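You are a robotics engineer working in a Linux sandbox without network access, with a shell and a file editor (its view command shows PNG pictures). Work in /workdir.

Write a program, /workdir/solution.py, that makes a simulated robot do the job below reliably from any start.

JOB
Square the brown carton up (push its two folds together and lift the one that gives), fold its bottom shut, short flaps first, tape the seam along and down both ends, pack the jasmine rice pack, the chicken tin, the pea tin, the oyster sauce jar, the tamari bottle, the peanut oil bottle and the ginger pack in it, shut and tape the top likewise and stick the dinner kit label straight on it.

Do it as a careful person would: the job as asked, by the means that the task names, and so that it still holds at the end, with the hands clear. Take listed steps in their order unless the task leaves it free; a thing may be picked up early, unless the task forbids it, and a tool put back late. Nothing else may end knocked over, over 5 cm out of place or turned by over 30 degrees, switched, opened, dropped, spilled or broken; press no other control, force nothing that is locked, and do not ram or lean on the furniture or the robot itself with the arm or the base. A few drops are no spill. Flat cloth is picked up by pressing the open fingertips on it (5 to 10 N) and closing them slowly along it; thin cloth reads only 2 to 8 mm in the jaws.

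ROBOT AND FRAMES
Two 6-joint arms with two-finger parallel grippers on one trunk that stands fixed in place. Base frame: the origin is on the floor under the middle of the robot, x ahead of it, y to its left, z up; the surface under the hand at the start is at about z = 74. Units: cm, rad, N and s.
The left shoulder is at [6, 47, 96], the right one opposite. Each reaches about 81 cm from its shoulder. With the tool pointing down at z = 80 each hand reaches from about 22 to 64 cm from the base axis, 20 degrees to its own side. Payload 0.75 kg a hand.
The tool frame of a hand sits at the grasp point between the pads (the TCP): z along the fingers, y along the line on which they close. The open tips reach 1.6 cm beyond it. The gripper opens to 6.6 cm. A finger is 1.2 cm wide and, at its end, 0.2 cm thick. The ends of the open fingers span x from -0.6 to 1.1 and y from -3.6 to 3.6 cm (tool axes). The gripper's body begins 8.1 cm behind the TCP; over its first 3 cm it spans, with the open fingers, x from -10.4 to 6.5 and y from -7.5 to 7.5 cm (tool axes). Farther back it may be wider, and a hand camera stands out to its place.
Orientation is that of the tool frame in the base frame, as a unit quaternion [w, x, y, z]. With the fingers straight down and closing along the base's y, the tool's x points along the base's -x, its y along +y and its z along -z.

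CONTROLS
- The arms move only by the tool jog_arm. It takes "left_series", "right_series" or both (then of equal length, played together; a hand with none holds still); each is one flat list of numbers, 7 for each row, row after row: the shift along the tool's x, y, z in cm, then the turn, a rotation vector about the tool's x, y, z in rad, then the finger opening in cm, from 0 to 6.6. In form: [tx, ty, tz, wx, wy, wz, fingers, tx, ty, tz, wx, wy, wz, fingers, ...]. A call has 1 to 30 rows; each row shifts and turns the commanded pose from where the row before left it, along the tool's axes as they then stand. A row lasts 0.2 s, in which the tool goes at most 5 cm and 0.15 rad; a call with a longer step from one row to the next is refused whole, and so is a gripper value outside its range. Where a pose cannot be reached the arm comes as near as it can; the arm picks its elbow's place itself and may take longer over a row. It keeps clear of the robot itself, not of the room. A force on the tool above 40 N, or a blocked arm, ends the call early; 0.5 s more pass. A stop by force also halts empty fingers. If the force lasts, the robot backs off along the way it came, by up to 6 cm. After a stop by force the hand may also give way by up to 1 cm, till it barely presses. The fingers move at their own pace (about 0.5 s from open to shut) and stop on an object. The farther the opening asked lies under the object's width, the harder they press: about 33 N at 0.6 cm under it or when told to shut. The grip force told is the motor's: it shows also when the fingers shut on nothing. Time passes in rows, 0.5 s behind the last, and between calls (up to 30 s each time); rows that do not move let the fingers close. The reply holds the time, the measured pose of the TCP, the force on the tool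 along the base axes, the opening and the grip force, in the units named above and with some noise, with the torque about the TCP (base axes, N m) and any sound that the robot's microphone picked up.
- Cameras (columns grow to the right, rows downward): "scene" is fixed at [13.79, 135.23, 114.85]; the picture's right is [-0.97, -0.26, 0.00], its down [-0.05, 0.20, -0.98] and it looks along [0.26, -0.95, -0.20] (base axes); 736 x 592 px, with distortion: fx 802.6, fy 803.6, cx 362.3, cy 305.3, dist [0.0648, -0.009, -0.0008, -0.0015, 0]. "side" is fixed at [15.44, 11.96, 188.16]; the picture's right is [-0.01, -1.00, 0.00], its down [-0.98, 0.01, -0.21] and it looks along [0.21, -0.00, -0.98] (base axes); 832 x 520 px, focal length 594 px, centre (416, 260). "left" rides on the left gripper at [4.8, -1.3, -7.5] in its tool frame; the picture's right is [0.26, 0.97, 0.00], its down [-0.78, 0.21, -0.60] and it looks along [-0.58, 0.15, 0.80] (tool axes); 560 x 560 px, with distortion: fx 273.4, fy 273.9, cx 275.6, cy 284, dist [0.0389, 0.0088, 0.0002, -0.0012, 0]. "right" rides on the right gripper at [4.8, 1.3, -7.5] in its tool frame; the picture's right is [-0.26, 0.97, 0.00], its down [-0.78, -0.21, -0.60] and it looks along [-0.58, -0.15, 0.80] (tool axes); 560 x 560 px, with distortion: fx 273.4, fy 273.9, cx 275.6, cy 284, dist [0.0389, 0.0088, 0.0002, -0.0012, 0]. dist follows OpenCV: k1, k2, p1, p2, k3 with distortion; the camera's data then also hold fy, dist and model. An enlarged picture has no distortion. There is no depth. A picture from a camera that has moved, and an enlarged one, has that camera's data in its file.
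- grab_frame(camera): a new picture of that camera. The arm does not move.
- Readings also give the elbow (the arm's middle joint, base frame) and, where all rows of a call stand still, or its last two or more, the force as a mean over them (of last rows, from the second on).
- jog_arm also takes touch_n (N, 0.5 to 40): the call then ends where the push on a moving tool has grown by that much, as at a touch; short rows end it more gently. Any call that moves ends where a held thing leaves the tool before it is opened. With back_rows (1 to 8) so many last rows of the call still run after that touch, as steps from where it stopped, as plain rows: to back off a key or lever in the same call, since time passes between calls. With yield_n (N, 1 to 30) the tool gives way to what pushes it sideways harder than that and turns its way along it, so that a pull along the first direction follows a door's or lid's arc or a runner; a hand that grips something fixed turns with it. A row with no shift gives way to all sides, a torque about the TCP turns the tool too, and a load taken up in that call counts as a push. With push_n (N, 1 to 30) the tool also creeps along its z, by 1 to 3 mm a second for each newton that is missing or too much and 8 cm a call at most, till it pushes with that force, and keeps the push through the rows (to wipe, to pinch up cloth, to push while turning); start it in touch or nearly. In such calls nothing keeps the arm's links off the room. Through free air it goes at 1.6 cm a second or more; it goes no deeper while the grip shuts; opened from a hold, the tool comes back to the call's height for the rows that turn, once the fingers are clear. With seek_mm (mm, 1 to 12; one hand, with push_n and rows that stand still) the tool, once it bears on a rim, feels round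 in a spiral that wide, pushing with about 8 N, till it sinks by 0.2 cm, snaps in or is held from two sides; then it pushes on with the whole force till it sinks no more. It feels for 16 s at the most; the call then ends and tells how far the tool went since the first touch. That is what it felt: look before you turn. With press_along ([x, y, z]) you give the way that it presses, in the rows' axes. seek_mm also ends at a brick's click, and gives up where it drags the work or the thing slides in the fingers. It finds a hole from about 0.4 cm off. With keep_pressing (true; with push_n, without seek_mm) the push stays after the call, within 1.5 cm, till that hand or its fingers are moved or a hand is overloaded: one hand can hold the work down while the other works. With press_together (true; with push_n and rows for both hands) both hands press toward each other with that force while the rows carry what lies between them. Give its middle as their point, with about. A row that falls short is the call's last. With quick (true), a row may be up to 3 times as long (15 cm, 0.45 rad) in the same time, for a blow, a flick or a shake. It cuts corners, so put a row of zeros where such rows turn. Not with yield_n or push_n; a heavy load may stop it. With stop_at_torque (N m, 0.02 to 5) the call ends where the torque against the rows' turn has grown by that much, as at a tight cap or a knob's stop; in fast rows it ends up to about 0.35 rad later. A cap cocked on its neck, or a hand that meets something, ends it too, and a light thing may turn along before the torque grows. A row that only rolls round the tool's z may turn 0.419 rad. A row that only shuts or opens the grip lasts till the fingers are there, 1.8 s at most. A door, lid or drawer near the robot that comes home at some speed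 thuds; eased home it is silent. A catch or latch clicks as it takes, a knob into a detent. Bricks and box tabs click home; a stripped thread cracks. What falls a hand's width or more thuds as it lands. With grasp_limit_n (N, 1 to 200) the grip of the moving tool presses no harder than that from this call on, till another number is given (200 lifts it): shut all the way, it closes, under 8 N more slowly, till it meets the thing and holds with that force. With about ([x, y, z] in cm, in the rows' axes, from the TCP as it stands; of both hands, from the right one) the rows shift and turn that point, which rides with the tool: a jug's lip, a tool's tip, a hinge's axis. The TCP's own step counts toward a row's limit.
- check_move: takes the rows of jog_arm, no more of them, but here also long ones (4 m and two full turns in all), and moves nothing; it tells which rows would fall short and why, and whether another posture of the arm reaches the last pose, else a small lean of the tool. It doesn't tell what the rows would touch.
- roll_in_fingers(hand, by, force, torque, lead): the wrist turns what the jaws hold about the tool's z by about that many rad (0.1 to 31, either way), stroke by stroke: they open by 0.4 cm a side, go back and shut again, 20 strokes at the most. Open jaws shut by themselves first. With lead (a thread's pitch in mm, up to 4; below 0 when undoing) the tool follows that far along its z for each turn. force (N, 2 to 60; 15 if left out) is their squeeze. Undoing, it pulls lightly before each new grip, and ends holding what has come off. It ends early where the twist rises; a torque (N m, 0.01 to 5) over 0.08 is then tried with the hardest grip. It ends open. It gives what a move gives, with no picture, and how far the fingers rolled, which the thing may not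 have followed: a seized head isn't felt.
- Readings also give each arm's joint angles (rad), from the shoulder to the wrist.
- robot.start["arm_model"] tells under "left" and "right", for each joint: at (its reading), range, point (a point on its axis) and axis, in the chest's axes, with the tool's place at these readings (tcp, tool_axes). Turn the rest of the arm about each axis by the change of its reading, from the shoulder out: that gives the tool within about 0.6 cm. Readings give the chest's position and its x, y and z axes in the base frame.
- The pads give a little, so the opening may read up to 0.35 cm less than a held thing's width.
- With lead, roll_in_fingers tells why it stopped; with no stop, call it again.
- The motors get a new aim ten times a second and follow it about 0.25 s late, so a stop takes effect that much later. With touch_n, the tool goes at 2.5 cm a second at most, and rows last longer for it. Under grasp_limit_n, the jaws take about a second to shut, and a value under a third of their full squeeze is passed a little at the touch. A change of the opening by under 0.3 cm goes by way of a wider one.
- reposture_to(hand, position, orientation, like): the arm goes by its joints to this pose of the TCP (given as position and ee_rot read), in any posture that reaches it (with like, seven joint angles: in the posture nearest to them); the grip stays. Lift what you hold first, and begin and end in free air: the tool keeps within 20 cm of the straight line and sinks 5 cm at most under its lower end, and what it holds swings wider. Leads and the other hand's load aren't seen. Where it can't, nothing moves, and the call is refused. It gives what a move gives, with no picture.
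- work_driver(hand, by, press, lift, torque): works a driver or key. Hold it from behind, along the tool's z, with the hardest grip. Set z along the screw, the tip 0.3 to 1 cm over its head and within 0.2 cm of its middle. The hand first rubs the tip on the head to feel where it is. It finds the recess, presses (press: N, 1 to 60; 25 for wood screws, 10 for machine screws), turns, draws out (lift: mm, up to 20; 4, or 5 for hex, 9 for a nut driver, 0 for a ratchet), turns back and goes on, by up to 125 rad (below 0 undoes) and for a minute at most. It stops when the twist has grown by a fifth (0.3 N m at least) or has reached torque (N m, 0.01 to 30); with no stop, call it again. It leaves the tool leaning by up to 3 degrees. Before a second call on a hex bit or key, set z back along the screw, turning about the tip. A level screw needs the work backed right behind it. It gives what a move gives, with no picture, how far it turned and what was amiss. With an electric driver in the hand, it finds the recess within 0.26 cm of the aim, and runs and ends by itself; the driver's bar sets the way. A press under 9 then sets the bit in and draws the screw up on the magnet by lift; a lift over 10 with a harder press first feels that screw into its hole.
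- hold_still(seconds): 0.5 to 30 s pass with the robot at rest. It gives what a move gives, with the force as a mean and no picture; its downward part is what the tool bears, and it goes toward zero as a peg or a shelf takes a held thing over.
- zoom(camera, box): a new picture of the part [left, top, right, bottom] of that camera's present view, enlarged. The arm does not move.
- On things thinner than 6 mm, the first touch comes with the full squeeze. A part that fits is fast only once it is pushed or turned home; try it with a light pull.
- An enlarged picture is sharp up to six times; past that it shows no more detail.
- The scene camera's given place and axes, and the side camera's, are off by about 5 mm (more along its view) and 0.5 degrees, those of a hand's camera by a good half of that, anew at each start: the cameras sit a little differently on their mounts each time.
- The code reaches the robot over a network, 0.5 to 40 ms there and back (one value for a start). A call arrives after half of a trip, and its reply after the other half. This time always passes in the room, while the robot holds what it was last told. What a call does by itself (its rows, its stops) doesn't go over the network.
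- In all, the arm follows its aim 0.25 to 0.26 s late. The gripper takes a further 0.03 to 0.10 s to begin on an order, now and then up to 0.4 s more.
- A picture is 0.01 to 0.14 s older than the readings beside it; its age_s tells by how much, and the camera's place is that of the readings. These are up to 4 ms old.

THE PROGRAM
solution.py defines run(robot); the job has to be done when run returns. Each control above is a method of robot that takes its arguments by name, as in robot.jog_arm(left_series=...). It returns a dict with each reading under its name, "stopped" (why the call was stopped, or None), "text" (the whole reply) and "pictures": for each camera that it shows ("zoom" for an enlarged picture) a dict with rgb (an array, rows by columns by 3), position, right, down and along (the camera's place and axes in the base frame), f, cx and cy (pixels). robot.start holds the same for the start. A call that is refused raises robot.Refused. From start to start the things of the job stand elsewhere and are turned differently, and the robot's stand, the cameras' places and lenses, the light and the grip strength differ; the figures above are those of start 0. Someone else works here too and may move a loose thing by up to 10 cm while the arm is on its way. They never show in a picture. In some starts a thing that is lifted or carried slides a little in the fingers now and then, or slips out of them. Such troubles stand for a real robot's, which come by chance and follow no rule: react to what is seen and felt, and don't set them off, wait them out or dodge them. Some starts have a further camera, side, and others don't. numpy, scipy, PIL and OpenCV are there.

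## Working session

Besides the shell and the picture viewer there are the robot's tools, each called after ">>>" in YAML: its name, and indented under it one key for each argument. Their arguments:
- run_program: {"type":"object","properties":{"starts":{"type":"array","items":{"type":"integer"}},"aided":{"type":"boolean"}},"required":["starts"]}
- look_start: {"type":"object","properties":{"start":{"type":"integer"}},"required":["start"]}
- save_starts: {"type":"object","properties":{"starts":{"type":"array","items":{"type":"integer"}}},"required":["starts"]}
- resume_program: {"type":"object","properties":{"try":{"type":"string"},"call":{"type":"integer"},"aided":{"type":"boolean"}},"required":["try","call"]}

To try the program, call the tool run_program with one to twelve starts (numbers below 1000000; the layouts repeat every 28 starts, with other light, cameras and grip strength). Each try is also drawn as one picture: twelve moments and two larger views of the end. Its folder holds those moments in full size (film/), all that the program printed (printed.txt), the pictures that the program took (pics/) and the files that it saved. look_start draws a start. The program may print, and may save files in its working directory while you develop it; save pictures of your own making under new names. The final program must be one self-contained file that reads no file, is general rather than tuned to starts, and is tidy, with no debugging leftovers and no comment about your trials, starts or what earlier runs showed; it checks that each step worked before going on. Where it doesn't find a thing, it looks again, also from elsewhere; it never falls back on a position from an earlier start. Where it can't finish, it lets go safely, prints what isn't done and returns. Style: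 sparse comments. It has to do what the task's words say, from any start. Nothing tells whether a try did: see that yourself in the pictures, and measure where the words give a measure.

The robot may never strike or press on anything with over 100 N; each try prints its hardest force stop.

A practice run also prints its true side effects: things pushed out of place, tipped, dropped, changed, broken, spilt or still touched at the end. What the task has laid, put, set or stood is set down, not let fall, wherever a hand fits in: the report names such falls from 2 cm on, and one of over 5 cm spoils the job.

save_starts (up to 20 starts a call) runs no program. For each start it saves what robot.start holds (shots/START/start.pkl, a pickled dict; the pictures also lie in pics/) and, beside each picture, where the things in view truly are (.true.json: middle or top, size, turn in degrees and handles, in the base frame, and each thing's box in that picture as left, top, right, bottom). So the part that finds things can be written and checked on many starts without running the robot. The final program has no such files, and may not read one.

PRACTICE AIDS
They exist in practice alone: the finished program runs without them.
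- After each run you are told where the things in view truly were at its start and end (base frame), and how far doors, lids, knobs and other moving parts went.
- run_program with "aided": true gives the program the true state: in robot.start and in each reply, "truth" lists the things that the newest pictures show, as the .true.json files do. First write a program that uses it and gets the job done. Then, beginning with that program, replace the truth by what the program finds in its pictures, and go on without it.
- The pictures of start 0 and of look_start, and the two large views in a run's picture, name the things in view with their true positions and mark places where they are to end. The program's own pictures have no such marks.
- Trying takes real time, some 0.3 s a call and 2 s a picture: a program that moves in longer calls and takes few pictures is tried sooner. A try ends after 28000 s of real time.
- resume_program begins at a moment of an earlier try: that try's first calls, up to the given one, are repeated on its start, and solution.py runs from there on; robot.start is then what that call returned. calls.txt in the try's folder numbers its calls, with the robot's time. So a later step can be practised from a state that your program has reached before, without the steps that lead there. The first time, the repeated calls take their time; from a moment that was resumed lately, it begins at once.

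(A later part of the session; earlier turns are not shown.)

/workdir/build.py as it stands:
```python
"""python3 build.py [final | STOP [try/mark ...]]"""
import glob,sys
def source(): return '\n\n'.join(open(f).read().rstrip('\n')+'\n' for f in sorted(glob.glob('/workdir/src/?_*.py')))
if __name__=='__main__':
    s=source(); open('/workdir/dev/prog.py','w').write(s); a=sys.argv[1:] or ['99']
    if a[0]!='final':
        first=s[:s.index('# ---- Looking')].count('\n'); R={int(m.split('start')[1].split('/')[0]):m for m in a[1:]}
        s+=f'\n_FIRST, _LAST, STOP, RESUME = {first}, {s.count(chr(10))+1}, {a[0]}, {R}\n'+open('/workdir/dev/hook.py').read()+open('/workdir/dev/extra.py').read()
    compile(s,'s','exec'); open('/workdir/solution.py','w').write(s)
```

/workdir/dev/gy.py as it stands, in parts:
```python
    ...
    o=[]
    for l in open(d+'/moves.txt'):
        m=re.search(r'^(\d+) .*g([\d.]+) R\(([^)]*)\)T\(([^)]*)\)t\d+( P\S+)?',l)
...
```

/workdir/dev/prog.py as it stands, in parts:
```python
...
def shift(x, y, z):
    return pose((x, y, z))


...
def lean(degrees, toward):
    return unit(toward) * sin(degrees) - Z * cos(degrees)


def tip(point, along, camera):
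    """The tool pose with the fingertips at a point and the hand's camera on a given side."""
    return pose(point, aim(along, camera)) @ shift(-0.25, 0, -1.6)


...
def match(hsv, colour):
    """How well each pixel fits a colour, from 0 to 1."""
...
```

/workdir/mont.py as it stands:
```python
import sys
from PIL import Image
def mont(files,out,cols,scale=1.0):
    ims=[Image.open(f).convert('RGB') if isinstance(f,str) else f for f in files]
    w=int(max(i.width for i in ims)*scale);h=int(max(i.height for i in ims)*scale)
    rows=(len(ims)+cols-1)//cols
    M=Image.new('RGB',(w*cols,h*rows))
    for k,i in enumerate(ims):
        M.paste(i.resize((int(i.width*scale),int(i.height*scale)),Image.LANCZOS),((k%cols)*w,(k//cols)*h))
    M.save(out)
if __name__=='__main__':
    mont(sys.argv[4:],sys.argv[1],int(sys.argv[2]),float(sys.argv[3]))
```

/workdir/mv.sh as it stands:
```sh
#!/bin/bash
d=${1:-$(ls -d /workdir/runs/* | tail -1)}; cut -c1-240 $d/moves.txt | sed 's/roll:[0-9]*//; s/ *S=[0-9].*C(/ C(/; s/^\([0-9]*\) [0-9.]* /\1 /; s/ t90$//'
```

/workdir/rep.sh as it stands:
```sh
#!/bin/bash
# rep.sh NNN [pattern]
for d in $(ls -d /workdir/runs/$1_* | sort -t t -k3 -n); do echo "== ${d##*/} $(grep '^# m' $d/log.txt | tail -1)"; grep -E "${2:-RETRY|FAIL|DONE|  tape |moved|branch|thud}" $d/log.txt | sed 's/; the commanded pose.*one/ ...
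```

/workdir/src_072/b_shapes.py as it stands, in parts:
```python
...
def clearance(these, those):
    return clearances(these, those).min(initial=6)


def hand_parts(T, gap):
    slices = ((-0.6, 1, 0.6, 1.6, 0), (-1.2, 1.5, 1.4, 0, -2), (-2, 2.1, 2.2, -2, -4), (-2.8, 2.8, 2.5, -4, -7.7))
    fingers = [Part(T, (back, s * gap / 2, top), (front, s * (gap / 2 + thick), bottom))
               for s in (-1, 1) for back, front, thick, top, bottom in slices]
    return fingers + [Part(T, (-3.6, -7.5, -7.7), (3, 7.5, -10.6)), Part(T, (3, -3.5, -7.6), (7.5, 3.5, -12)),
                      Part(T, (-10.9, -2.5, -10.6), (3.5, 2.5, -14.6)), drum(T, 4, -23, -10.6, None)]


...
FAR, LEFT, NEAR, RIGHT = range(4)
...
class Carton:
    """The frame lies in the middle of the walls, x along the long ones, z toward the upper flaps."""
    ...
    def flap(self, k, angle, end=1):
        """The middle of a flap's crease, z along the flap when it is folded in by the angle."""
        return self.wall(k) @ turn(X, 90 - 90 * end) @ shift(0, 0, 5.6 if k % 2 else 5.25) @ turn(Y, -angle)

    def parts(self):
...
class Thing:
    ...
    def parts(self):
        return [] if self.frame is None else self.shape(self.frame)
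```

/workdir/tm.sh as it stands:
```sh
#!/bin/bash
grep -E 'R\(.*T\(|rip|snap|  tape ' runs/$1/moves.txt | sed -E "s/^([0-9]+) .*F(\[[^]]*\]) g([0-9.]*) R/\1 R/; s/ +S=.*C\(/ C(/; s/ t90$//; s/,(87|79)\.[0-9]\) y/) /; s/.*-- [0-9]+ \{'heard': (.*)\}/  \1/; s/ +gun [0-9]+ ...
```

```bash
cd /workdir; ./rep.sh 073 'RETRY|FAIL|DONE|  tape |  label|moved|branch|thud|calib' | cut -c1-200; for s in 10 11 27 12; do ./mv.sh runs/073_start$s | grep -E "square|measure .*\|.*S=" | head -7 | cut -c1-170; grep measure runs/073_start$s/log.txt | tail -1; done
```

```text
== 073_start10 # m5 call 174 t 265 real 1043 stand it up
  calibrate sup 0.90 (0.1,0.0,-0.1,0.1,0.5,4.6) (1.0,0.1,0.3,-1.9,-2.7,-0.4) at(45.1,-4.8) y90 S2 [0, 0, 0, 0] err(0.3,0.2,-0.0)0
FAIL 5 square it Trouble('the fingers missed the flap') [('attempt', 1839), ('square', 1395), ('take', 1392), ('clasp', 520), ('require', 21)]
== 073_start11 # m5 call 158 t 249 real 962 stand it up
  calibrate sup 0.97 (-0.5,-0.2,0.5,2.6,0.9,-4.0) (0.8,0.4,-0.6,0.2,-0.4,-0.5) at(44.5,-4.6) y91 S2 [0, 0, 0, 0] err(-0.3,0.4,-0.0)1
  sight 101 q0.26 moved inf oyst(-0.3,0.4)
FAIL 5 square it Trouble('the fingers missed the flap') [('attempt', 1839), ('square', 1395), ('take', 1392), ('clasp', 520), ('require', 21)]
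== 073_start12 # m7 call 245 t 402 real 1344 fold the bottom
  calibrate sup 0.87 (-0.7,0.8,-0.7,4.5,3.9,1.4) (-0.7,-0.3,0.2,5.3,1.0,0.9) at(45.3,-6.2) y111 S2 [0, 0, 0, 0] err(-0.7,0.9,-0.0)1
FAIL 7 tape the bottom Trouble('the tape does not stick') [('attempt', 1839), ('tape', 1717), ('run_gun', 1674), ('require', 21)]
== 073_start13 # m5 call 220 t 338 real 1173 stand it up
  calibrate sup 0.87 (-0.0,-0.4,0.0,-1.5,-0.9,-2.4) (0.4,0.2,-0.2,-1.9,-0.3,-3.6) at(35.3,-3.0) y98 S2 [0, 0, 0, 0] err(0.3,-0.3,-0.0)-0
  RETRY 189 the carton did not open [('open_up', 1358)]
FAIL 5 square it Trouble('the fingers missed the flap') [('attempt', 1839), ('square', 1395), ('take', 1392), ('clasp', 520), ('require', 21)]
== 073_start17 # m17 call 436 t 780 real 2286 pack the peanut oil bottle
  calibrate sup 0.96 (0.2,-0.4,0.1,-1.0,0.0,-1.4) (-0.6,-0.0,0.3,2.2,-0.6,-0.4) at(46.2,-4.9) y88 S2 [0, 0, 0, 0] err(0.1,0.1,-0.0)-0
  tape 283 [1.0, 1.0, 0.67]
  RETRY 439 the ginger pack stands out of reach [('<lambda>', 1802), ('pack', 1219)]
  RETRY 444 the ginger pack stands out of reach [('<lambda>', 1802), ('pack', 1219)]
  RETRY 449 the ginger pack stands out of reach [('<lambda>', 1802), ('pack', 1219)]
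  RETRY 454 the ginger pack stands out of reach [('<lambda>', 1802), ('pack', 1219)]
FAIL 17 pack the ginger pack Trouble('the ginger pack stands out of reach') [('attempt', 1839), ('<lambda>', 1802), ('pack', 1219)]
== 073_start18 # m7 call 236 t 399 real 1449 fold the bottom
  calibrate sup 0.91 (-1.3,0.1,-0.4,2.6,-0.6,-1.1) (-0.6,-0.0,-0.2,1.9,0.6,0.2) at(35.0,-11.4) y78 S2 [0, 0, 0, 0] 
FAIL 7 tape the bottom Trouble('a hand is held up') [('run_gun', 1671), ('swing', 1647), ('move', 506), ('move', 656), ('follow', 640)]
== 073_start19 # m7 call 535 t 831 real 2437 fold the bottom
  calibrate sup 0.08 (0.0,0.0,0.0,0.0,0.0,0.0) (0.0,0.0,0.0,0.0,0.0,0.0) None
  RETRY 73 the flat carton is not clearly seen [('survey', 1083), ('calibrate', 1004)]
  calibrate sup 0.08 (0.0,0.0,0.0,0.0,0.0,0.0) (0.0,0.0,0.0,0.0,0.0,0.0) None
  RETRY 144 the flat carton is not clearly seen [('survey', 1083), ('calibrate', 1004)]
  calibrate sup 0.08 (0.0,0.0,0.0,0.0,0.0,0.0) (0.0,0.0,0.0,0.0,0.0,0.0) None
  RETRY 215 the flat carton is not clearly seen [('survey', 1083), ('calibrate', 1004)]
  calibrate sup 0.07 (0.0,0.0,0.0,0.0,0.0,0.0) (0.0,0.0,0.0,0.0,0.0,0.0) None
  RETRY 287 the flat carton is not clearly seen [('survey', 1083), ('calibrate', 1004)]
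  calibrate sup 0.79 (0.8,-0.5,0.5,-0.5,1.1,2.7) (2.5,0.2,-0.6,-4.7,-1.3,-1.9) at(38.7,-4.3) y89 S2 [0, 0, 0, 0] err(0.0,0.5,-0.0)0
FAIL 7 tape the bottom Trouble('the tape does not stick') [('attempt', 1839), ('tape', 1717), ('run_gun', 1674), ('require', 21)]
== 073_start22 # m19 call 484 t 858 real 2524 fold the top
  calibrate sup 0.96 (-0.1,0.2,0.4,-0.0,0.5,-2.2) (-0.4,-0.2,0.3,1.7,-0.7,4.3) at(46.1,-14.0) y98 S2 [0, 0, 0, 0] 
  tape 308 [1.0, 1.0, 1.0]
FAIL 19 tape the top Trouble('the tape does not stick') [('attempt', 1839), ('tape', 1717), ('run_gun', 1674), ('require', 21)]
== 073_start23 # m20 call 628 t 1132 real 3556 tape the top
  calibrate sup 0.96 (0.9,-0.2,-0.6,-3.6,-2.3,0.2) (0.6,-0.0,-0.3,-2.3,-2.7,0.7) at(37.8,-18.5) y97 S2 [0, 0, 0, 0] err(1.0,-0.3,-0.0)-0
  tape 324 [1.0, 1.0, 0.33]
  sight 335 q0.78 moved 1.0 tape(0.2,-0.5)-0
  tape 388 [1.0, 1.0, 1.0]
  tape 627 [1.0, 1.0, 1.0]
  label [('(0.1,-0.7,15.8)', np.float64(0.05)), ('(0.0,0.0,0.0)', np.float64(0.0)), ('(0.6,-0.2,3.5)', np.float64(0.0))] ('(49.8,-26.7,-3.9)', -109.0, 0) -20.4224035963291  C(40.5,7.7,79.7) y-20 t90
FAIL 20 stick the label on Trouble('the label does not lie straight on the carton') [('attempt', 1839), ('label', 1784), ('require', 21)]
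== 073_start24 # m5 call 173 t 262 real 1036 stand it up
  calibrate sup 0.97 (-0.2,-0.1,0.1,-0.6,-0.6,-4.1) (-0.4,0.6,0.1,0.8,0.2,2.0) at(44.6,-5.0) y90 S2 [0, 0, 0, 0] err(-0.1,-0.0,-0.0)-0
FAIL 5 square it Trouble('the fingers missed the flap') [('attempt', 1839), ('square', 1395), ('take', 1392), ('clasp', 520), ('require', 21)]
== 073_start26 # m7 call 220 t 379 real 1399 fold the bottom
  calibrate sup 0.97 (0.3,-0.2,0.2,0.3,0.4,-2.4) (1.3,0.6,0.1,-2.1,-1.9,1.8) at(44.9,0.3) y91 S2 [0, 0, 0, 0] err(0.1,0.3,-0.0)1
FAIL 7 tape the bottom Trouble('the tape does not stick') [('attempt', 1839), ('tape', 1717), ('run_gun', 1674), ('require', 21)]
== 073_start27 # m5 call 215 t 324 real 1165 stand it up
  calibrate sup 0.92 (1.7,-0.8,0.6,-2.7,2.1,1.6) (1.7,-0.5,-0.2,-2.2,-3.1,0.4) at(36.9,-10.3) y101 S2 [0, 0, 0, 0] err(-0.0,0.2,-0.0)1
  sight 100 q0.19 moved inf chic(-0.6,0.7)
  sight 161 q0.46 moved 1.1 ging(0.5,0.3)2
FAIL 5 square it Trouble('the fingers missed the flap') [('attempt', 1839), ('square', 1395), ('take', 1392), ('clasp', 520), ('require', 21)]
 measure 144 sup 0.93/101 at(46.0,6.4) y90 S2 [0, 0, 0, 0] err(0.2,0.3,-0.0)0 |  S=2
 measure 162 sup 0.45/144 at(45.8,4.1) y90 S31 [0, 0, 0, 0] err(0.2,0.1,-0.0)0 |  S=32
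 measure 173 sup 0.76/153 at(40.8,-3.2) y53 S38 [4, -5, -1, 4] err(0.3,0.0,0.4)1 |  S=38
175 square:1395 take:1387 | l (33.3,-6.6,105.8) e(0.0,-0.1,0.1) F[-7, 12, -4] g3.38 C(40.3,4.9,87.7) y-128 t89
176 square:1395 take:1388 | l (34.4,-10.2,103.0) e(1.0,0.4,1.5) F[-9, 22, 4] g3.38 C(41.0,4.3,87.6) y-130
177 square:1395 take:1390 | l (34.5,-10.4,103.0) e(0.6,0.3,1.5) F[-11, 21, 3] g1.36 C(41.1,4.2,87.6) y-131
178 square:1395 take:1391 | l (35.0,-10.9,103.0) e(1.2,0.6,2.3) F[-11, 26, 7] g1.36 C(41.6,3.8,87.7) y-131
  measure 173 sup 0.76/153 at(40.8,-3.2) y53 S38 [4, -5, -1, 4] err(0.3,0.0,0.4)1 |  S=38
 measure 128 sup 0.94/99 at(46.2,6.5) y90 S2 [0, 0, 0, 0] err(-0.4,0.4,-0.0)1 |  S=2
 measure 146 sup 0.49/140 at(46.2,4.3) y91 S31 [0, 0, 0, 0] err(-0.4,0.3,-0.0)0 |  S=30
 measure 157 sup 0.81/157 at(40.8,-3.0) y53 S38 [2, -3, 2, 3] err(-0.4,0.4,0.5)1 |  S=37
159 square:1395 take:1387 | l (33.8,-6.4,105.4) e(0.1,-0.0,-0.3) F[-7, 10, -3] g3.41 C(41.0,4.7,87.7) y-128
160 square:1395 take:1388 | l (35.0,-10.0,103.0) e(1.3,0.5,1.4) F[-8, 22, 6] g3.41 C(41.9,4.0,87.8) y-129 t91
161 square:1395 take:1390 | l (35.1,-10.1,103.1) e(0.9,0.4,1.6) F[-10, 20, 4] g1.4 C(42.0,3.9,87.8) y-129 t91
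162 square:1395 take:1391 | l (35.5,-10.6,103.0) e(1.3,0.7,2.3) F[-9, 25, 8] g1.4 C(42.4,3.6,88.0) y-129 t93
  measure 157 sup 0.81/157 at(40.8,-3.0) y53 S38 [2, -3, 2, 3] err(-0.4,0.4,0.5)1 |  S=37
 measure 176 sup 0.90/116 at(36.8,-10.1) y101 S2 [0, 0, 0, 0] err(-0.2,0.5,-0.0)1 |  S=2
 measure 185 sup 0.93/100 at(46.0,6.4) y92 S2 [0, 0, 0, 0] err(-0.2,0.3,-0.0)0 |  S=2
 measure 203 sup 0.50/141 at(45.9,4.6) y93 S29 [0, 0, 0, 0] err(-0.3,0.2,-0.0)0 |  S=29
 measure 214 sup 0.78/159 at(41.2,-3.2) y56 S34 [2, -3, 0, 4] err(-0.2,0.3,0.4)2 |  S=35
216 square:1395 take:1387 | l (34.1,-6.8,105.5) e(-0.3,0.2,-0.1) F[-7, 10, -4] g3.39 C(41.2,4.5,87.7) y-126
217 square:1395 take:1388 | l (35.3,-10.2,103.2) e(0.9,0.8,1.6) F[-8, 23, 6] g3.39 C(42.0,3.8,87.7) y-128
218 square:1395 take:1390 | l (35.6,-10.4,103.3) e(0.7,0.6,1.8) F[-11, 24, 4] g1.39 C(42.3,3.6,87.7) y-129
  measure 214 sup 0.78/159 at(41.2,-3.2) y56 S34 [2, -3, 0, 4] err(-0.2,0.3,0.4)2 |  S=35
 measure 149 sup 0.92/148 at(45.1,-6.3) y111 S2 [0, 0, 0, 0] err(-0.9,0.7,-0.0)1 |  S=2
 measure 158 sup 0.95/98 at(45.7,-4.3) y91 S2 [0, 0, 0, 0] err(-0.8,0.8,-0.0)0 |  S=2
 measure 176 sup 0.45/136 at(46.0,-6.5) y93 S31 [0, 0, 0, 0] err(-0.8,0.7,-0.0)-0 |  S=30
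 measure 187 sup 0.40/135 at(41.5,-7.3) y52 S39 [1, -1, 0, 2] err(-0.6,0.8,0.2)1 |  S=39
189 square:1395 take:1387 | l (33.9,-10.5,105.9) e(-0.0,0.1,0.2) F[-9, 13, -5] g3.39 C(41.8,0.0,87.8) y-129
190 square:1395 take:1388 | l (34.5,-14.4,102.6) e(0.5,0.3,1.0) F[-10, 20, -2] g3.39 C(42.1,-0.3,87.7) y-131
191 square:1395 take:1390 | l (34.6,-14.5,102.4) e(0.1,0.2,0.8) F[-12, 20, -2] g1.39 C(42.2,-0.5,87.6) y-131
   !! 281 stopped in row 5 (right hand): the force on the tool passed its limit at 40 N (the readings are from after the stop); the commanded pose is now the measured one
```

```bash
cd /workdir; sed -n '1,94p' src/b_shapes.py | grep -n -A22 "^def hand_parts"; cd dev; cat > t10.py <<'EOF'
from vt import *
for y in (0.5,-2,-3.5,-5):
  o=[]
  for corner in (33,38,45,90,135):
    c=Carton(np.eye(4),corner); P=c.parts(); others=[p for k,p in enumerate(P) if k//3!=NEAR]
    T=lambda off,back: c.flap(NEAR,0)@tip((off,y,6.05),lean(45,Y),-Y)@shift(0,0,-back)
    o.append('%d: '%corner+' '.join('%.1f'%clearance(hand_parts(T(a,b),g),others) for a,b,g in ((.5,1.2,3.4),(0,0,1.4),(0,0,.3),(0,0,4))))
  print(y,' | '.join(o))
EOF
python3 t10.py; cd ..; for s in 12 18 19 26 22; do echo; echo "=== $s"; ./tm.sh 073_start$s | tail -n 26 | cut -c1-150; done
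```

```text
79:def hand_parts(T, gap):
80-    slices = ((-0.6, 1, 0.6, 1.6, 0), (-1.2, 1.5, 1.4, 0, -2), (-2, 2.1, 2.2, -2, -4), (-2.8, 2.8, 2.5, -4, -7.7))
81-    fingers = [Part(T, (back, s * gap / 2, top), (front, s * (gap / 2 + thick), bottom))
82-               for s in (-1, 1) for back, front, thick, top, bottom in slices]
83-    return fingers + [Part(T, (-3.6, -7.5, -7.7), (3, 7.5, -10.6)), Part(T, (3, -3.5, -7.6), (7.5, 3.5, -12)),
84-                      Part(T, (-10.9, -2.5, -10.6), (3.5, 2.5, -14.6)), drum(T, 4, -23, -10.6, None)]
85-
86-
87-def arm_parts(side, q, gap):
88-    T, points, axes = chain(side, q)
89-    links = [drum(pose(points[k], aim(points[k + 1] - points[k], axes[1])), 4, start, 33, None) for k, start in ((1, 16), (2, -4))]
90-    return hand_parts(T, gap) + links
91-
92-
93-def block(low, high):
94-    return Part(np.eye(4), low, high)
0.5 33: -0.0 -0.9 -0.9 -0.9 | 38: -0.0 -0.9 -0.9 -0.9 | 45: 0.4 -0.9 -0.9 -0.9 | 90: 1.9 1.4 1.4 1.4 | 135: 0.2 -0.1 0.1 -0.2
-2 33: 0.7 -0.5 -0.5 -0.5 | 38: 0.8 -0.0 -0.0 -0.0 | 45: 0.7 0.4 0.2 0.5 | 90: 0.7 0.1 0.1 0.1 | 135: -0.3 -0.9 -0.6 -1.0
-3.5 33: 0.6 -0.1 -0.1 0.2 | 38: 0.5 -0.1 -0.1 0.5 | 45: 0.4 -0.1 -0.1 0.3 | 90: -0.2 -0.3 -0.3 -0.3 | 135: -1.1 -0.9 -1.0 -1.5
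-5 33: -0.1 -0.5 -0.9 -0.0 | 38: -0.2 -0.6 -1.0 -0.1 | 45: -0.2 -0.8 -1.0 -0.1 | 90: -0.7 -0.4 -0.4 -0.4 | 135: -0.8 -1.7 -1.2 -0.9

=== 12
 gauge 0.72  R(8.9,-0.5,3.1)T(9.0,0.2,2.9)t91
262 R(9.0,0.1,4.0)T(9.1,0.7,3.9)t92 C(44.0,-0.8) 164
 gauge 0.77  R(9.3,0.1,4.2)T(9.0,0.8,4.1)t92
265 R(14.1,-0.1,3.7)T(13.7,0.5,3.8)t94 C(44.0,-0.8) 164
266 R(12.9,-0.2,-5.6)T(12.6,0.4,-5.7)t93 C(44.0,-0.8) 164
267 R(9.1,-0.7,-3.3)T(12.7,0.7,-8.2)t93 C(44.0,-0.9) 164
268 R(8.1,-0.3,-1.0)T(12.6,1.4,-6.8)t92 P6+1.7 C(43.6,-1.1) 163
269 R(7.9,-0.2,1.9)T(12.5,1.6,-4.1)t93 P6+0.9 C(43.4,-1.1) 163
270 R(7.8,-0.2,4.7)T(12.4,1.4,-1.4)t93 P6-0.3 C(43.2,-1.1) 163
271 R(12.7,-0.2,-6.6)T(13.5,1.8,-8.4)t93 C(43.5,-0.9) 163
272 R(7.2,-0.6,-1.9)T(12.2,1.6,-8.7)t94 P7+0.2 C(42.0,-0.7) 164
273 R(7.2,-0.7,-0.7)T(12.2,1.5,-7.6)t93 C(41.5,-0.6) 165
274 R(7.1,-0.4,-0.2)T(12.1,1.6,-6.8)t93 P7-0.9 C(41.2,-0.6) 165
275 R(7.3,-0.5,0.1)T(12.1,1.7,-6.3)t92 C(41.1,-0.6) 165
276 R(7.6,-0.2,1.3)T(12.2,2.0,-4.9)t93 C(40.9,-0.7) 165
277 R(6.9,-0.3,5.6)T(12.1,2.3,-0.6)t95 P7-1.5 C(40.7,-0.7) 165
278 R(12.4,-0.4,-7.0)T(15.3,1.6,-9.5)t94 C(40.9,-0.6) 165
279 R(6.3,-0.7,-1.8)T(12.0,1.7,-8.0)t95 P9-3.0 C(39.1,-0.4) 167
280 R(6.2,-0.6,-0.6)T(12.1,1.7,-6.7)t94 C(38.8,-0.3) 167
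281 R(6.8,-0.2,-0.9)T(12.3,2.2,-6.4)t94 C(38.8,-0.3) 167
282 R(6.5,-0.3,3.3)T(12.1,2.4,-1.8)t96 P9-3.6 C(38.5,-0.4) 167
283 R(6.0,-0.3,6.4)T(11.5,2.4,1.2)t96 P9-6.8 C(38.5,-0.3) 167
284 R(10.2,0.2,0.7)T(14.8,2.3,-1.7)t95 C(38.7,-0.3) 167
285 R(12.3,-1.0,-2.6)T(17.1,1.1,-5.2)t92 P8-9.2 C(38.7,-0.3) 167
286 R(7.3,-1.2,-3.7)T(12.2,0.9,-6.3)t91 P8-9.7 C(38.7,-0.3) 167
287 R(2.6,-1.8,-3.4)T(12.1,0.4,-6.1)t93 P8-12.2 C(37.1,0.1) 172

=== 18

248 R(29.9,-37.8,-10.5)T(30.9,-37.9,-11.5)t87 C(43.4,0.0) 159
249 R(30.4,-37.8,6.9)T(31.4,-37.9,6.0)t87 C(43.4,0.0) 159
250 R(8.7,-0.2,4.5)T(8.8,0.1,3.1)t91 C(43.4,0.0) 159
 gauge 0.79  R(9.1,-0.7,3.2)T(8.6,-0.1,3.2)t91
253 R(8.7,-0.2,4.4)T(8.4,0.7,4.4)t91 C(43.4,0.0) 159
 gauge 0.76  R(9.0,-0.2,4.5)T(8.4,0.6,4.5)t91
256 R(13.7,-0.2,3.5)T(13.2,0.4,4.0)t94 C(43.4,0.0) 159  rip
257 R(13.0,-0.4,-4.8)T(12.6,0.1,-4.6)t93 C(43.4,0.0) 159
258 R(11.0,-0.9,-2.1)T(12.5,0.0,-5.5)t94 P6+1.9 C(43.3,-0.1) 159  rip
259 R(10.6,-0.8,0.3)T(12.6,0.7,-3.7)t93 P6+0.3 C(43.2,-0.2) 158
260 R(10.7,-0.7,1.5)T(12.5,0.5,-2.4)t92 P6+0.1 C(43.2,-0.2) 158
261 R(11.5,-0.3,-2.0)T(12.7,1.4,-4.4)t90 C(43.4,-0.1) 158
262 R(11.8,-0.3,-2.6)T(12.9,1.4,-5.0)t89 C(43.4,-0.1) 158
263 R(12.0,-0.3,-2.5)T(13.1,1.2,-4.8)t90 C(43.4,-0.1) 158

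=== 19

547 R(31.5,-17.7,-10.6)T(32.8,-17.0,-11.1)t84 C(44.0,0.6) 154
548 R(31.8,-17.8,7.1)T(32.9,-16.8,6.4)t85 C(44.0,0.6) 154
549 R(8.8,0.0,4.5)T(8.8,0.5,3.0)t90 C(44.0,0.6) 154
 gauge 0.76  R(8.9,-0.4,3.1)T(9.0,0.3,2.9)t90
552 R(8.7,0.3,4.3)T(8.7,1.0,4.1)t92 C(44.0,0.6) 154
 gauge 0.75  R(8.7,0.4,4.3)T(8.7,0.8,4.2)t92
555 R(14.0,-0.2,3.9)T(13.9,0.4,4.0)t94 C(44.0,0.6) 154
556 R(12.9,-0.0,-4.6)T(12.9,0.5,-4.6)t94 C(44.0,0.6) 154  rip
557 R(11.3,-0.4,-2.0)T(12.6,0.4,-4.6)t94 P6+1.1 C(43.9,0.6) 154  rip
558 R(10.9,-0.6,0.3)T(12.5,0.1,-3.0)t93 P6+0.2 C(43.9,0.5) 154  rip
559 R(10.9,-0.4,2.8)T(12.6,0.6,-0.6)t93 P6+1.2 C(43.8,0.5) 154
560 R(10.0,0.1,2.0)T(10.4,2.0,1.4)t96 C(43.9,0.6) 154
561 R(11.6,-0.1,1.5)T(10.3,1.9,1.4)t97 P8+0.8 C(43.9,0.6) 154
562 R(7.4,-0.4,1.3)T(5.5,1.1,1.3)t94 P8-1.8 C(43.9,0.6) 154  snap
563 R(1.2,-0.3,1.5)T(-0.7,0.8,1.3)t94 P8-2.8 C(43.9,0.6) 154

=== 26

232 R(31.0,-22.8,-10.5)T(31.2,-21.5,-10.5)t92 C(43.4,0.8) 157
233 R(31.4,-22.8,6.9)T(31.2,-21.5,6.8)t92 C(43.4,0.8) 157
234 R(8.8,0.2,4.7)T(8.9,1.6,4.3)t95 C(43.4,0.8) 157
 gauge 0.57  R(8.5,1.6,4.4)T(9.0,1.8,4.3)t95
237 R(8.6,0.5,4.4)T(9.2,0.7,4.4)t91 C(43.4,0.8) 157
 gauge 0.51  R(8.6,0.5,4.5)T(9.1,0.4,4.4)t91
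240 R(13.8,-0.2,3.7)T(14.0,-0.1,3.5)t91 C(43.4,0.8) 157
241 R(12.7,-0.1,-4.5)T(13.0,-0.1,-4.7)t90 C(43.4,0.8) 157  rip
242 R(10.4,-0.5,-0.7)T(12.6,0.2,-4.6)t92 P6+0.9 C(43.2,0.6) 156  rip
243 R(10.2,-0.5,1.7)T(12.6,0.5,-2.9)t91 P6-1.4 C(43.1,0.6) 156  rip
244 R(10.1,-0.5,4.3)T(12.6,0.5,-0.4)t91 P6-1.7 C(43.1,0.6) 156
245 R(10.0,0.5,2.2)T(10.8,1.8,1.5)t94 C(43.2,0.6) 156  snap
246 R(12.8,-1.2,-2.1)T(13.9,0.8,-2.8)t91 P8-8.0 C(43.3,0.5) 155  rip
247 R(9.6,-1.7,-3.1)T(12.6,0.5,-3.8)t90 P8-12.1 C(43.3,0.5) 155
248 R(4.6,-1.7,-2.0)T(12.7,0.3,-1.7)t86 P8-11.9 C(42.9,0.3) 155

=== 22
291 R(31.5,-38.1,-10.3)T(30.6,-38.9,-11.1)t94 C(44.2,0.8) 160
292 R(31.6,-35.2,-17.1)T(31.5,-35.8,-16.6)t11 C(44.2,0.9) 160  tape 308 [1.0, 1.0, 1.0]
496 R(36.6,-42.6,-2.4)T(37.5,-42.0,-2.4)t92 C(42.1,6.4) -22
497 R(36.9,-42.8,15.0)T(37.5,-42.3,14.9)t93 C(42.1,6.4) -22
498 R(9.0,0.3,4.6)T(9.4,1.3,4.4)t95 C(42.1,6.4) -22
 gauge 0.77  R(9.3,1.4,4.5)T(9.5,1.6,4.4)t95
501 R(8.9,0.5,4.2)T(9.0,0.6,4.2)t91 C(42.1,6.4) -22
 gauge 0.75  R(10.1,0.6,6.5)T(9.1,0.6,4.2)t91
504 R(14.3,-0.1,3.8)T(11.5,-0.3,3.1)t91 C(42.1,6.4) -22  rip
505 R(14.9,-0.7,-4.3)T(12.7,-0.8,-5.7)t91 C(42.1,6.4) -22  snap, rip
506 R(12.9,-0.9,-2.9)T(12.7,-0.7,-7.2)t92 P6+3.6 C(42.1,6.4) -22
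507 R(12.7,-1.2,-1.3)T(12.8,-1.0,-6.0)t91 P6+3.6 C(42.1,6.4) -22  snap, rip
508 R(12.7,-1.1,1.4)T(12.6,-0.9,-3.0)t91 P6+3.0 C(42.1,6.4) -22  snap, rip
509 R(14.2,-0.3,-4.1)T(12.7,-0.3,-6.6)t92 C(42.1,6.4) -22
510 R(12.2,-1.0,-2.4)T(12.7,-0.9,-8.1)t92 P8+3.3 C(42.1,6.4) -22
511 R(11.9,-1.2,-0.6)T(12.7,-1.0,-6.6)t92 P8+3.2 C(42.1,6.4) -22
512 R(12.0,-1.1,2.0)T(12.6,-1.1,-3.9)t92 P8+3.0 C(42.1,6.4) -22  rip
513 R(14.0,-0.5,-4.1)T(12.8,-0.9,-7.5)t91 C(42.1,6.4) -22
514 R(12.0,-1.1,-2.0)T(12.5,-1.6,-8.5)t91 P9+3.9 C(42.1,6.4) -22
515 R(12.3,-1.3,-2.4)T(12.6,-1.9,-8.4)t91 C(42.1,6.4) -22
516 R(8.4,-0.5,-0.5)T(12.7,-1.0,-6.7)t89 P9-7.2 C(37.9,8.0) -23
517 R(8.4,-0.6,2.1)T(12.7,-1.2,-4.2)t89 P9-8.0 C(37.9,8.0) -23
518 R(9.7,0.2,1.2)T(12.8,0.9,-2.1)t90 C(37.9,8.0) -23
519 R(11.2,-1.2,-2.6)T(14.8,-0.9,-6.2)t87 P8-7.3 C(37.9,8.0) -23
520 R(7.8,-2.1,-3.7)T(12.5,-1.9,-7.6)t86 P8-11.5 C(37.9,8.0) -23
521 R(1.3,-2.0,-3.6)T(12.5,-1.9,-7.9)t86 P8-9.9 C(34.5,9.5) -22
```

```bash
cd /workdir; cat > dev/ts.py <<'EOF'
"""ts.py RUNGLOB : tape strokes, one line per pass"""
import re,sys,glob
for pat in sys.argv[1:]:
  for d in sorted(glob.glob(f'/workdir/runs/{pat}*')):
    heard={}; out=''
    for l in open(d+'/moves.txt'):
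        m=re.match(r"\s+-- (\d+) .*'heard': (.*)",l)
        if m: heard[m[1]]=''.join({'rip':'*','snap':'S'}[w] for w in re.findall(r'\b(rip|snap)\b',m[2]))
        if l.startswith('  gun') and not out.endswith('G '): out+='\n'+d[-11:].replace('start','').strip('s/')+' '+l.split()[1]+' G '
        if l.startswith('  tape'): out+=' =>'+l.strip()[4:].replace(' ','')[-22:]
        m=re.match(r"(\d+) .* g([\d.]+) R\((.*?)\)T\((.*?)\)t(\d+)( P\d+)?",l)
        if m and (m[6] or heard.get(m[1])): out+=f"{m[4]}t{int(m[5])-90}{heard.get(m[1],'')} "
    print(out.strip()) if out else 0
EOF
python3 dev/ts.py 070 072 073
```

```text
070_16 262 G 12.8,0.2,-5.8t1 12.6,0.5,-4.3t1 12.7,0.4,-2.3t1 12.6,1.8,-6.1t2 12.7,1.7,-4.5t2 12.6,1.9,-2.6t2 12.6,-0.6,-6.4t3 12.7,-0.6,-4.8t3 12.5,-0.5,-2.7t3 
070_16 282 G 9.9,-0.0,1.3t-1* 5.9,-0.3,1.3t-1* -0.6,-0.1,1.4t-1** -4.2,-0.1,1.4t-1* -9.2,-0.2,1.4t-1* -10.8,-0.0,1.4t0* -12.7,0.1,-2.1t2 -12.6,-0.1,-3.9t2 -12.6,0.0,-5.9t2 -12.5,1.3,-1.9t2 -12.5,1.1,-3.9t2 -12.6,1.0,-5.9t2 -12.5,-1.3,-2.1t2 -12.5,-1.4,-4.1t2 -12.5,-1.4,-6.1t2 -20.0,0.2,3.8t1S
070_26 232 G 12.7,0.5,-5.4t2 12.7,0.5,-4.0t1 12.6,0.5,-2.1t1 12.5,2.0,-5.3t2 12.5,1.9,-4.0t1 12.6,2.0,-1.9t1 12.7,-0.8,-5.5t2* 12.7,-0.9,-4.2t1 12.8,-0.6,-2.4t1 
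070_26 252 G 10.8,0.3,1.3t0S* 6.3,-0.3,1.4t0* 0.6,-0.5,1.4t0** -3.2,-0.4,1.4t0* -8.2,-0.4,1.4t0** -10.1,0.2,1.4t1* -12.7,0.0,-1.9t2 -12.7,0.1,-3.7t2 -12.7,0.1,-5.6t2 -12.6,1.1,-2.3t2 -12.8,1.4,-4.0t2 -12.8,1.2,-6.1t2 -12.5,-1.3,-2.1t2 -12.6,-1.4,-4.1t2 -12.6,-1.3,-6.0t2 -19.4,-0.4,3.4t0S
070_7 275 G 12.4,0.2,-5.1t3* 12.5,0.4,-3.7t3 12.5,0.4,-1.7t3 
070_7 287 G 10.5,-0.6,1.4t-2 5.8,-0.3,1.3t-1S* -0.2,-0.4,1.3t-1* -4.2,-0.5,1.4t-1** -9.2,-0.5,1.4t-2* -11.0,-0.2,1.4t-1* -12.6,0.4,0.0t1* -12.6,0.0,-2.1t1* -12.5,0.1,-4.1t1 -18.4,0.5,5.3t0S  =>9990000003339999996002
070_8 234 G 12.7,0.0,-5.4t1* 12.7,0.0,-4.0t1 12.7,0.1,-2.2t1 
070_8 246 G 11.1,-0.6,2.1t-2 6.5,-0.5,1.4t-2S* 0.6,-0.4,1.4t-3
072_16 264 G 12.6,0.0,-6.4t2* 12.7,0.5,-4.7t2 12.8,0.5,-2.7t2 8.8,0.2,1.3t1S* 2.7,-0.2,1.3t-1* -3.2,-0.2,1.3t-1* -7.9,-0.6,1.4t-1** -12.5,-1.2,-0.3t-2* -12.4,0.7,-0.3t3 -12.5,0.2,-1.9t4* -12.3,-0.3,-4.2t5* -12.5,-0.4,-6.7t5 -19.4,1.1,4.7t5S  =>9990000014449999999992
072_16 540 G 12.6,0.4,-6.6t3*S* 12.7,-0.1,-5.9t2 12.7,0.0,-3.5t2S* 12.7,1.0,-5.1t1S
072_20 271 G 12.7,0.3,-5.6t2* 12.6,0.5,-4.1t2 12.6,0.3,-1.8t2*
072_7 276 G 12.5,0.7,-5.4t5* 12.6,0.6,-4.0t4 12.5,0.8,-1.8t5* 10.1,1.1,1.4t3* 5.9,-0.2,1.4t0* -0.2,-0.2,1.4t0* -4.0,-0.1,1.3t-1** -9.1,-0.2,1.3t-1* -10.6,-0.0,1.4t0* -12.8,-4.0,-1.6t6* -12.7,-3.9,-3.7t6 -12.8,-4.0,-6.1t5 34.4,-48.2,6.5t-2S  =>7783444444449970000001
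072_7 521 G 12.5,0.8,-5.2t5* 12.4,0.6,-4.4t4 12.5,0.5,-2.1t4* 9.5,1.2,1.8t3* 9.8,0.9,1.4t2 5.7,-0.1,1.3t0** -0.4,0.0,1.4t0* -4.8,0.0,1.3t-1*
072_8 248 G 12.7,0.2,-5.3t2* 12.7,0.3,-3.9t2 12.6,0.4,-1.7t2* 12.7,1.3,-1.2t2* 9.8,1.0,1.4t2* 6.0,0.2,1.3t0* -0.1,0.2,1.4t0* -4.1,-0.1,1.4t0** -9.2,-0.4,1.4t0* -10.9,0.2,1.3t0* -10.5,-0.4,1.4t3 -9.8,-0.3,1.5t2 -9.4,-0.2,1.3t0* 32.0,-33.9,7.0t3S  =>9994333333440000000001
072_8 489 G 12.8,0.9,-4.5t5* 12.7,0.8,-5.7t5S* 12.7,0.8,-4.6t5S* 12.7,0.9,-2.4t4* 8.9,1.8,1.4t4 4.8,-0.0,1.4t0S* -1.1,-0.1,1.4t0* -5.2,-0.2,1.3t0** -10.2,-0.2,1.3t-1* -11.9,-0.1,1.0t0 -12.5,-0.2,-1.7t5* -12.6,-0.1,-3.6t5 -12.5,-0.0,-5.9t4*S* -19.8,1.8,4.8t5S
073_12 261 G 12.6,1.4,-6.8t2 12.5,1.6,-4.1t3 12.4,1.4,-1.4t3 12.2,1.6,-8.7t4 12.1,1.6,-6.8t3 12.1,2.3,-0.6t5 12.0,1.7,-8.0t5 12.1,2.4,-1.8t6 11.5,2.4,1.2t6 17.1,1.1,-5.2t2 12.2,0.9,-6.3t1 12.1,0.4,-6.1t3
073_17 238 G 12.6,0.6,-5.0t3* 12.7,0.4,-3.6t2* 12.6,0.5,-0.9t2* 6.8,0.6,1.3t1* 1.8,0.5,1.3t0* -4.8,0.3,1.2t0** -9.6,-0.0,1.3t0** -12.9,-0.3,-0.6t0S -12.6,1.4,-0.4t5 -12.5,0.7,-2.4t5* -12.4,0.4,-3.8t6* -12.5,0.4,-6.0t6 -19.9,1.6,4.3t6S  =>283[1.0,1.0,0.67]
073_18 252 G 12.6,0.1,-4.6t3* 12.5,0.0,-5.5t4 12.6,0.7,-3.7t3* 12.5,0.5,-2.4t2
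073_19 551 G 12.6,0.4,-4.6t4* 12.5,0.1,-3.0t3* 12.6,0.6,-0.6t3* 10.3,1.9,1.4t7 5.5,1.1,1.3t4 -0.7,0.8,1.3t4S
073_22 264 G 12.5,-0.2,-5.2t3* 12.5,-0.3,-3.0t2* 12.5,0.0,-0.6t2* 9.2,-0.4,1.3t-1* 5.3,-0.8,1.3t-2* -0.7,-1.0,1.3t-2** -4.9,-1.2,1.4t-2* -7.0,-1.1,1.4t-2* -9.4,-0.9,1.4t-2** -12.5,-1.1,-1.9t0* -12.7,-1.1,-3.7t1 -12.6,-1.2,-5.3t1* -19.1,2.5,4.3t5S  =>308[1.0,1.0,1.0]
073_22 500 G 12.7,-0.8,-5.7t1* 12.7,-0.7,-7.2t2S* 12.8,-1.0,-6.0t1 12.6,-0.9,-3.0t1S* 12.7,-0.3,-6.6t2S* 12.7,-0.9,-8.1t2 12.7,-1.0,-6.6t2 12.6,-1.1,-3.9t2 12.8,-0.9,-7.5t1* 12.5,-1.6,-8.5t1 12.7,-1.0,-6.7t-1 12.7,-1.2,-4.2t-1 14.8,-0.9,-6.2t-3 12.5,-1.9,-7.6t-4 12.5,-1.9,-7.9t-4
073_23 279 G 12.6,0.2,-4.2t3* 12.5,-0.1,-2.3t2* 10.3,0.7,1.6t2* 10.6,0.3,1.4t0* 6.2,-0.3,1.4t-1* -0.1,-0.2,1.4t-1** -4.3,-0.3,1.3t-1** -7.5,-0.4,1.4t-1* -9.8,0.1,1.4t-1* -13.2,0.7,-0.3t-1* -12.8,-0.8,0.6t2 -12.9,-0.3,0.4t4 -19.9,3.9,5.0t-5S  =>324[1.0,1.0,0.33]
073_23 344 G 12.5,0.1,-4.8t2* 12.6,0.4,-2.5t1* 5.5,0.1,4.1t1* 8.9,-0.4,1.4t-1 4.0,-0.8,1.3t-1** -2.2,-0.4,1.3t-1** -6.7,-0.6,1.3t-1* -11.3,-0.6,1.3t-1* -12.7,-0.9,-0.5t-2* -12.6,-0.4,-2.1t0* -12.6,-0.6,-3.7t1* -12.7,-0.8,-5.6t1 -19.7,0.0,4.4t0S  =>388[1.0,1.0,1.0]
073_23 581 G  =>627[1.0,1.0,1.0]
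073_26 236 G 12.6,0.2,-4.6t2* 12.6,0.5,-2.9t1* 12.6,0.5,-0.4t1* 13.9,0.8,-2.8t1S 12.6,0.5,-3.8t0* 12.7,0.3,-1.7t-4
```

```bash
cd /workdir; for s in 18 12 19; do grep -E 'R\(.*T\(|!!' runs/073_start$s/moves.txt | sed -E 's/^([0-9]+) .*\| r /\1 /; s/ +S=.*//; s/ C\(.*//; s/\(right hand\).*//' | sed -n '5,16p'; echo; done; cat dev/gy.py; python3 mont.py v/a.jpg 4 0.8 $(for s in 12 18 19; do ls runs/073_start$s/v_*gun.jpg | tail -1; done) $(ls runs/073_start22/v_*gun.jpg | tail -1)
```

```text
  gun 252 (1.2,0.2,-0.6) (-0.6,0.1,-2.0) sup 0.79  R(9.1,-0.7,3.2)T(8.6,-0.1,3.2)t91
253 (52.5,-11.4,116.3) e(-0.4,-0.1,0.5) F[-11, -5, -6] g2.17 R(8.7,-0.2,4.4)T(8.4,0.7,4.4)t91
  gun 255 (1.2,0.3,-0.6) (-1.5,-0.3,-3.2) sup 0.76  R(9.0,-0.2,4.5)T(8.4,0.6,4.5)t91
256 (68.6,-17.6,107.1) e(-0.4,-0.0,0.7) F[-19, -4, -5] g2.17 R(13.7,-0.2,3.5)T(13.2,0.4,4.0)t94
257 (67.9,-17.6,98.7) e(-0.0,-0.5,-0.7) F[23, 3, -9] g2.17 R(13.0,-0.4,-4.8)T(12.6,0.1,-4.6)t93
258 (67.0,-17.6,99.2) e(-0.4,-0.6,-0.3) F[27, 0, -8] g2.47 R(11.0,-0.9,-2.1)T(12.5,0.0,-5.5)t94 P6+1.9
259 (66.8,-17.1,101.5) e(-0.6,-0.2,-0.5) F[14, -2, -11] g2.52 R(10.6,-0.8,0.3)T(12.6,0.7,-3.7)t93 P6+0.3
260 (67.1,-17.0,102.3) e(-0.3,-0.1,-2.3) F[14, -1, -15] g2.52 R(10.7,-0.7,1.5)T(12.5,0.5,-2.4)t92 P6+0.1
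   !! 261 stopped in row 5 
261 (67.1,-16.4,100.9) e(0.0,0.0,0.0) F[-14, -3, -5] g2.42 R(11.5,-0.3,-2.0)T(12.7,1.4,-4.4)t90
   !! 262 stopped in row 5 
262 (67.2,-16.5,100.5) e(0.0,0.0,0.0) F[-14, -3, -4] g2.42 R(11.8,-0.3,-2.6)T(12.9,1.4,-5.0)t89

262 (53.2,-10.0,116.0) e(0.1,-0.1,-0.0) F[-3, -3, -8] g2.15 R(9.0,0.1,4.0)T(9.1,0.7,3.9)t92
  gun 264 (1.3,-0.1,-0.5) (-1.5,0.4,-1.1) sup 0.77  R(9.3,0.1,4.2)T(9.0,0.8,4.1)t92
265 (66.8,-13.8,111.4) e(-0.2,-0.1,0.9) F[-21, -5, -6] g2.15 R(14.1,-0.1,3.7)T(13.7,0.5,3.8)t94
266 (66.1,-13.5,101.7) e(0.3,-0.1,-1.8) F[28, 7, -10] g2.15 R(12.9,-0.2,-5.6)T(12.6,0.4,-5.7)t93
   !! 267 stopped in row 5 
267 (65.5,-13.6,100.3) e(0.0,0.0,0.0) F[-11, -3, -3] g2.71 R(9.1,-0.7,-3.3)T(12.7,0.7,-8.2)t93
268 (65.1,-13.1,101.7) e(-0.2,0.1,-1.9) F[25, 4, -8] g2.88 R(8.1,-0.3,-1.0)T(12.6,1.4,-6.8)t92 P6+1.7
269 (65.1,-12.9,104.4) e(-0.2,0.3,-1.8) F[6, -3, -10] g2.88 R(7.9,-0.2,1.9)T(12.5,1.6,-4.1)t93 P6+0.9
270 (65.1,-12.9,107.0) e(-0.2,0.3,-1.7) F[8, -1, -10] g2.88 R(7.8,-0.2,4.7)T(12.4,1.4,-1.4)t93 P6-0.3
271 (66.1,-13.2,100.5) e(0.3,0.1,-3.0) F[25, 7, -9] g2.27 R(12.7,-0.2,-6.6)T(13.5,1.8,-8.4)t93
272 (65.0,-13.0,99.2) e(-0.3,0.2,-4.4) F[35, 6, -15] g2.91 R(7.2,-0.6,-1.9)T(12.2,1.6,-8.7)t94 P7+0.2
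   !! 273 stopped in row 4 

552 (52.4,-10.9,116.3) e(-0.2,0.2,0.3) F[-7, -4, -7] g2.15 R(8.7,0.3,4.3)T(8.7,1.0,4.1)t92
  gun 554 (1.4,0.5,-0.1) (-2.4,0.8,-2.2) sup 0.75  R(8.7,0.4,4.3)T(8.7,0.8,4.2)t92
555 (68.3,-18.6,107.6) e(-0.2,-0.1,1.2) F[-17, -2, -4] g2.15 R(14.0,-0.2,3.9)T(13.9,0.4,4.0)t94
556 (67.5,-18.0,98.9) e(0.1,0.1,-0.6) F[18, 3, -9] g2.15 R(12.9,-0.0,-4.6)T(12.9,0.5,-4.6)t94
557 (66.9,-18.1,99.5) e(-0.0,-0.3,0.0) F[24, -2, -7] g2.37 R(11.3,-0.4,-2.0)T(12.6,0.4,-4.6)t94 P6+1.1
558 (66.6,-17.9,101.6) e(-0.4,-0.1,-0.4) F[6, -3, -12] g2.42 R(10.9,-0.6,0.3)T(12.5,0.1,-3.0)t93 P6+0.2
559 (66.6,-17.8,104.2) e(-0.3,0.0,-0.5) F[6, -3, -11] g2.42 R(10.9,-0.4,2.8)T(12.6,0.6,-0.6)t93 P6+1.2
560 (55.5,-12.3,113.5) e(-0.0,0.2,-0.4) F[10, 4, -2] g2.16 R(10.0,0.1,2.0)T(10.4,2.0,1.4)t96
561 (55.6,-12.6,113.4) e(0.0,-0.1,0.6) F[8, 2, 17] g2.23 R(11.6,-0.1,1.5)T(10.3,1.9,1.4)t97 P8+0.8
562 (51.2,-10.8,113.3) e(0.2,-0.5,0.6) F[10, 2, 12] g2.26 R(7.4,-0.4,1.3)T(5.5,1.1,1.3)t94 P8-1.8
563 (44.2,-7.3,113.7) e(0.5,-0.4,0.4) F[8, 3, 13] g2.26 R(1.2,-0.3,1.5)T(-0.7,0.8,1.3)t94 P8-2.8

import re,sys,glob,numpy as np
for d in sorted(glob.glob(f'/workdir/runs/{sys.argv[1]}_*')):
    o=[]
    for l in open(d+'/moves.txt'):
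        m=re.search(r'^(\d+) .*g([\d.]+) R\(([^)]*)\)T\(([^)]*)\)t\d+( P\S+)?',l)
        if m:
            R,T=(np.array(eval(m[k])) for k in (3,4))
            if abs(T[0])<15 and T[2]<0 or 3<T[2] and 8<T[0]<10 and 'gauge' not in l: o.append(f"{m[1]}:g{m[2]} d({T[0]-R[0]:.1f},{T[2]-R[2]:.1f}){(m[5] or '')[1:]}")
    o and print(d[-7:],'; '.join(o))
```

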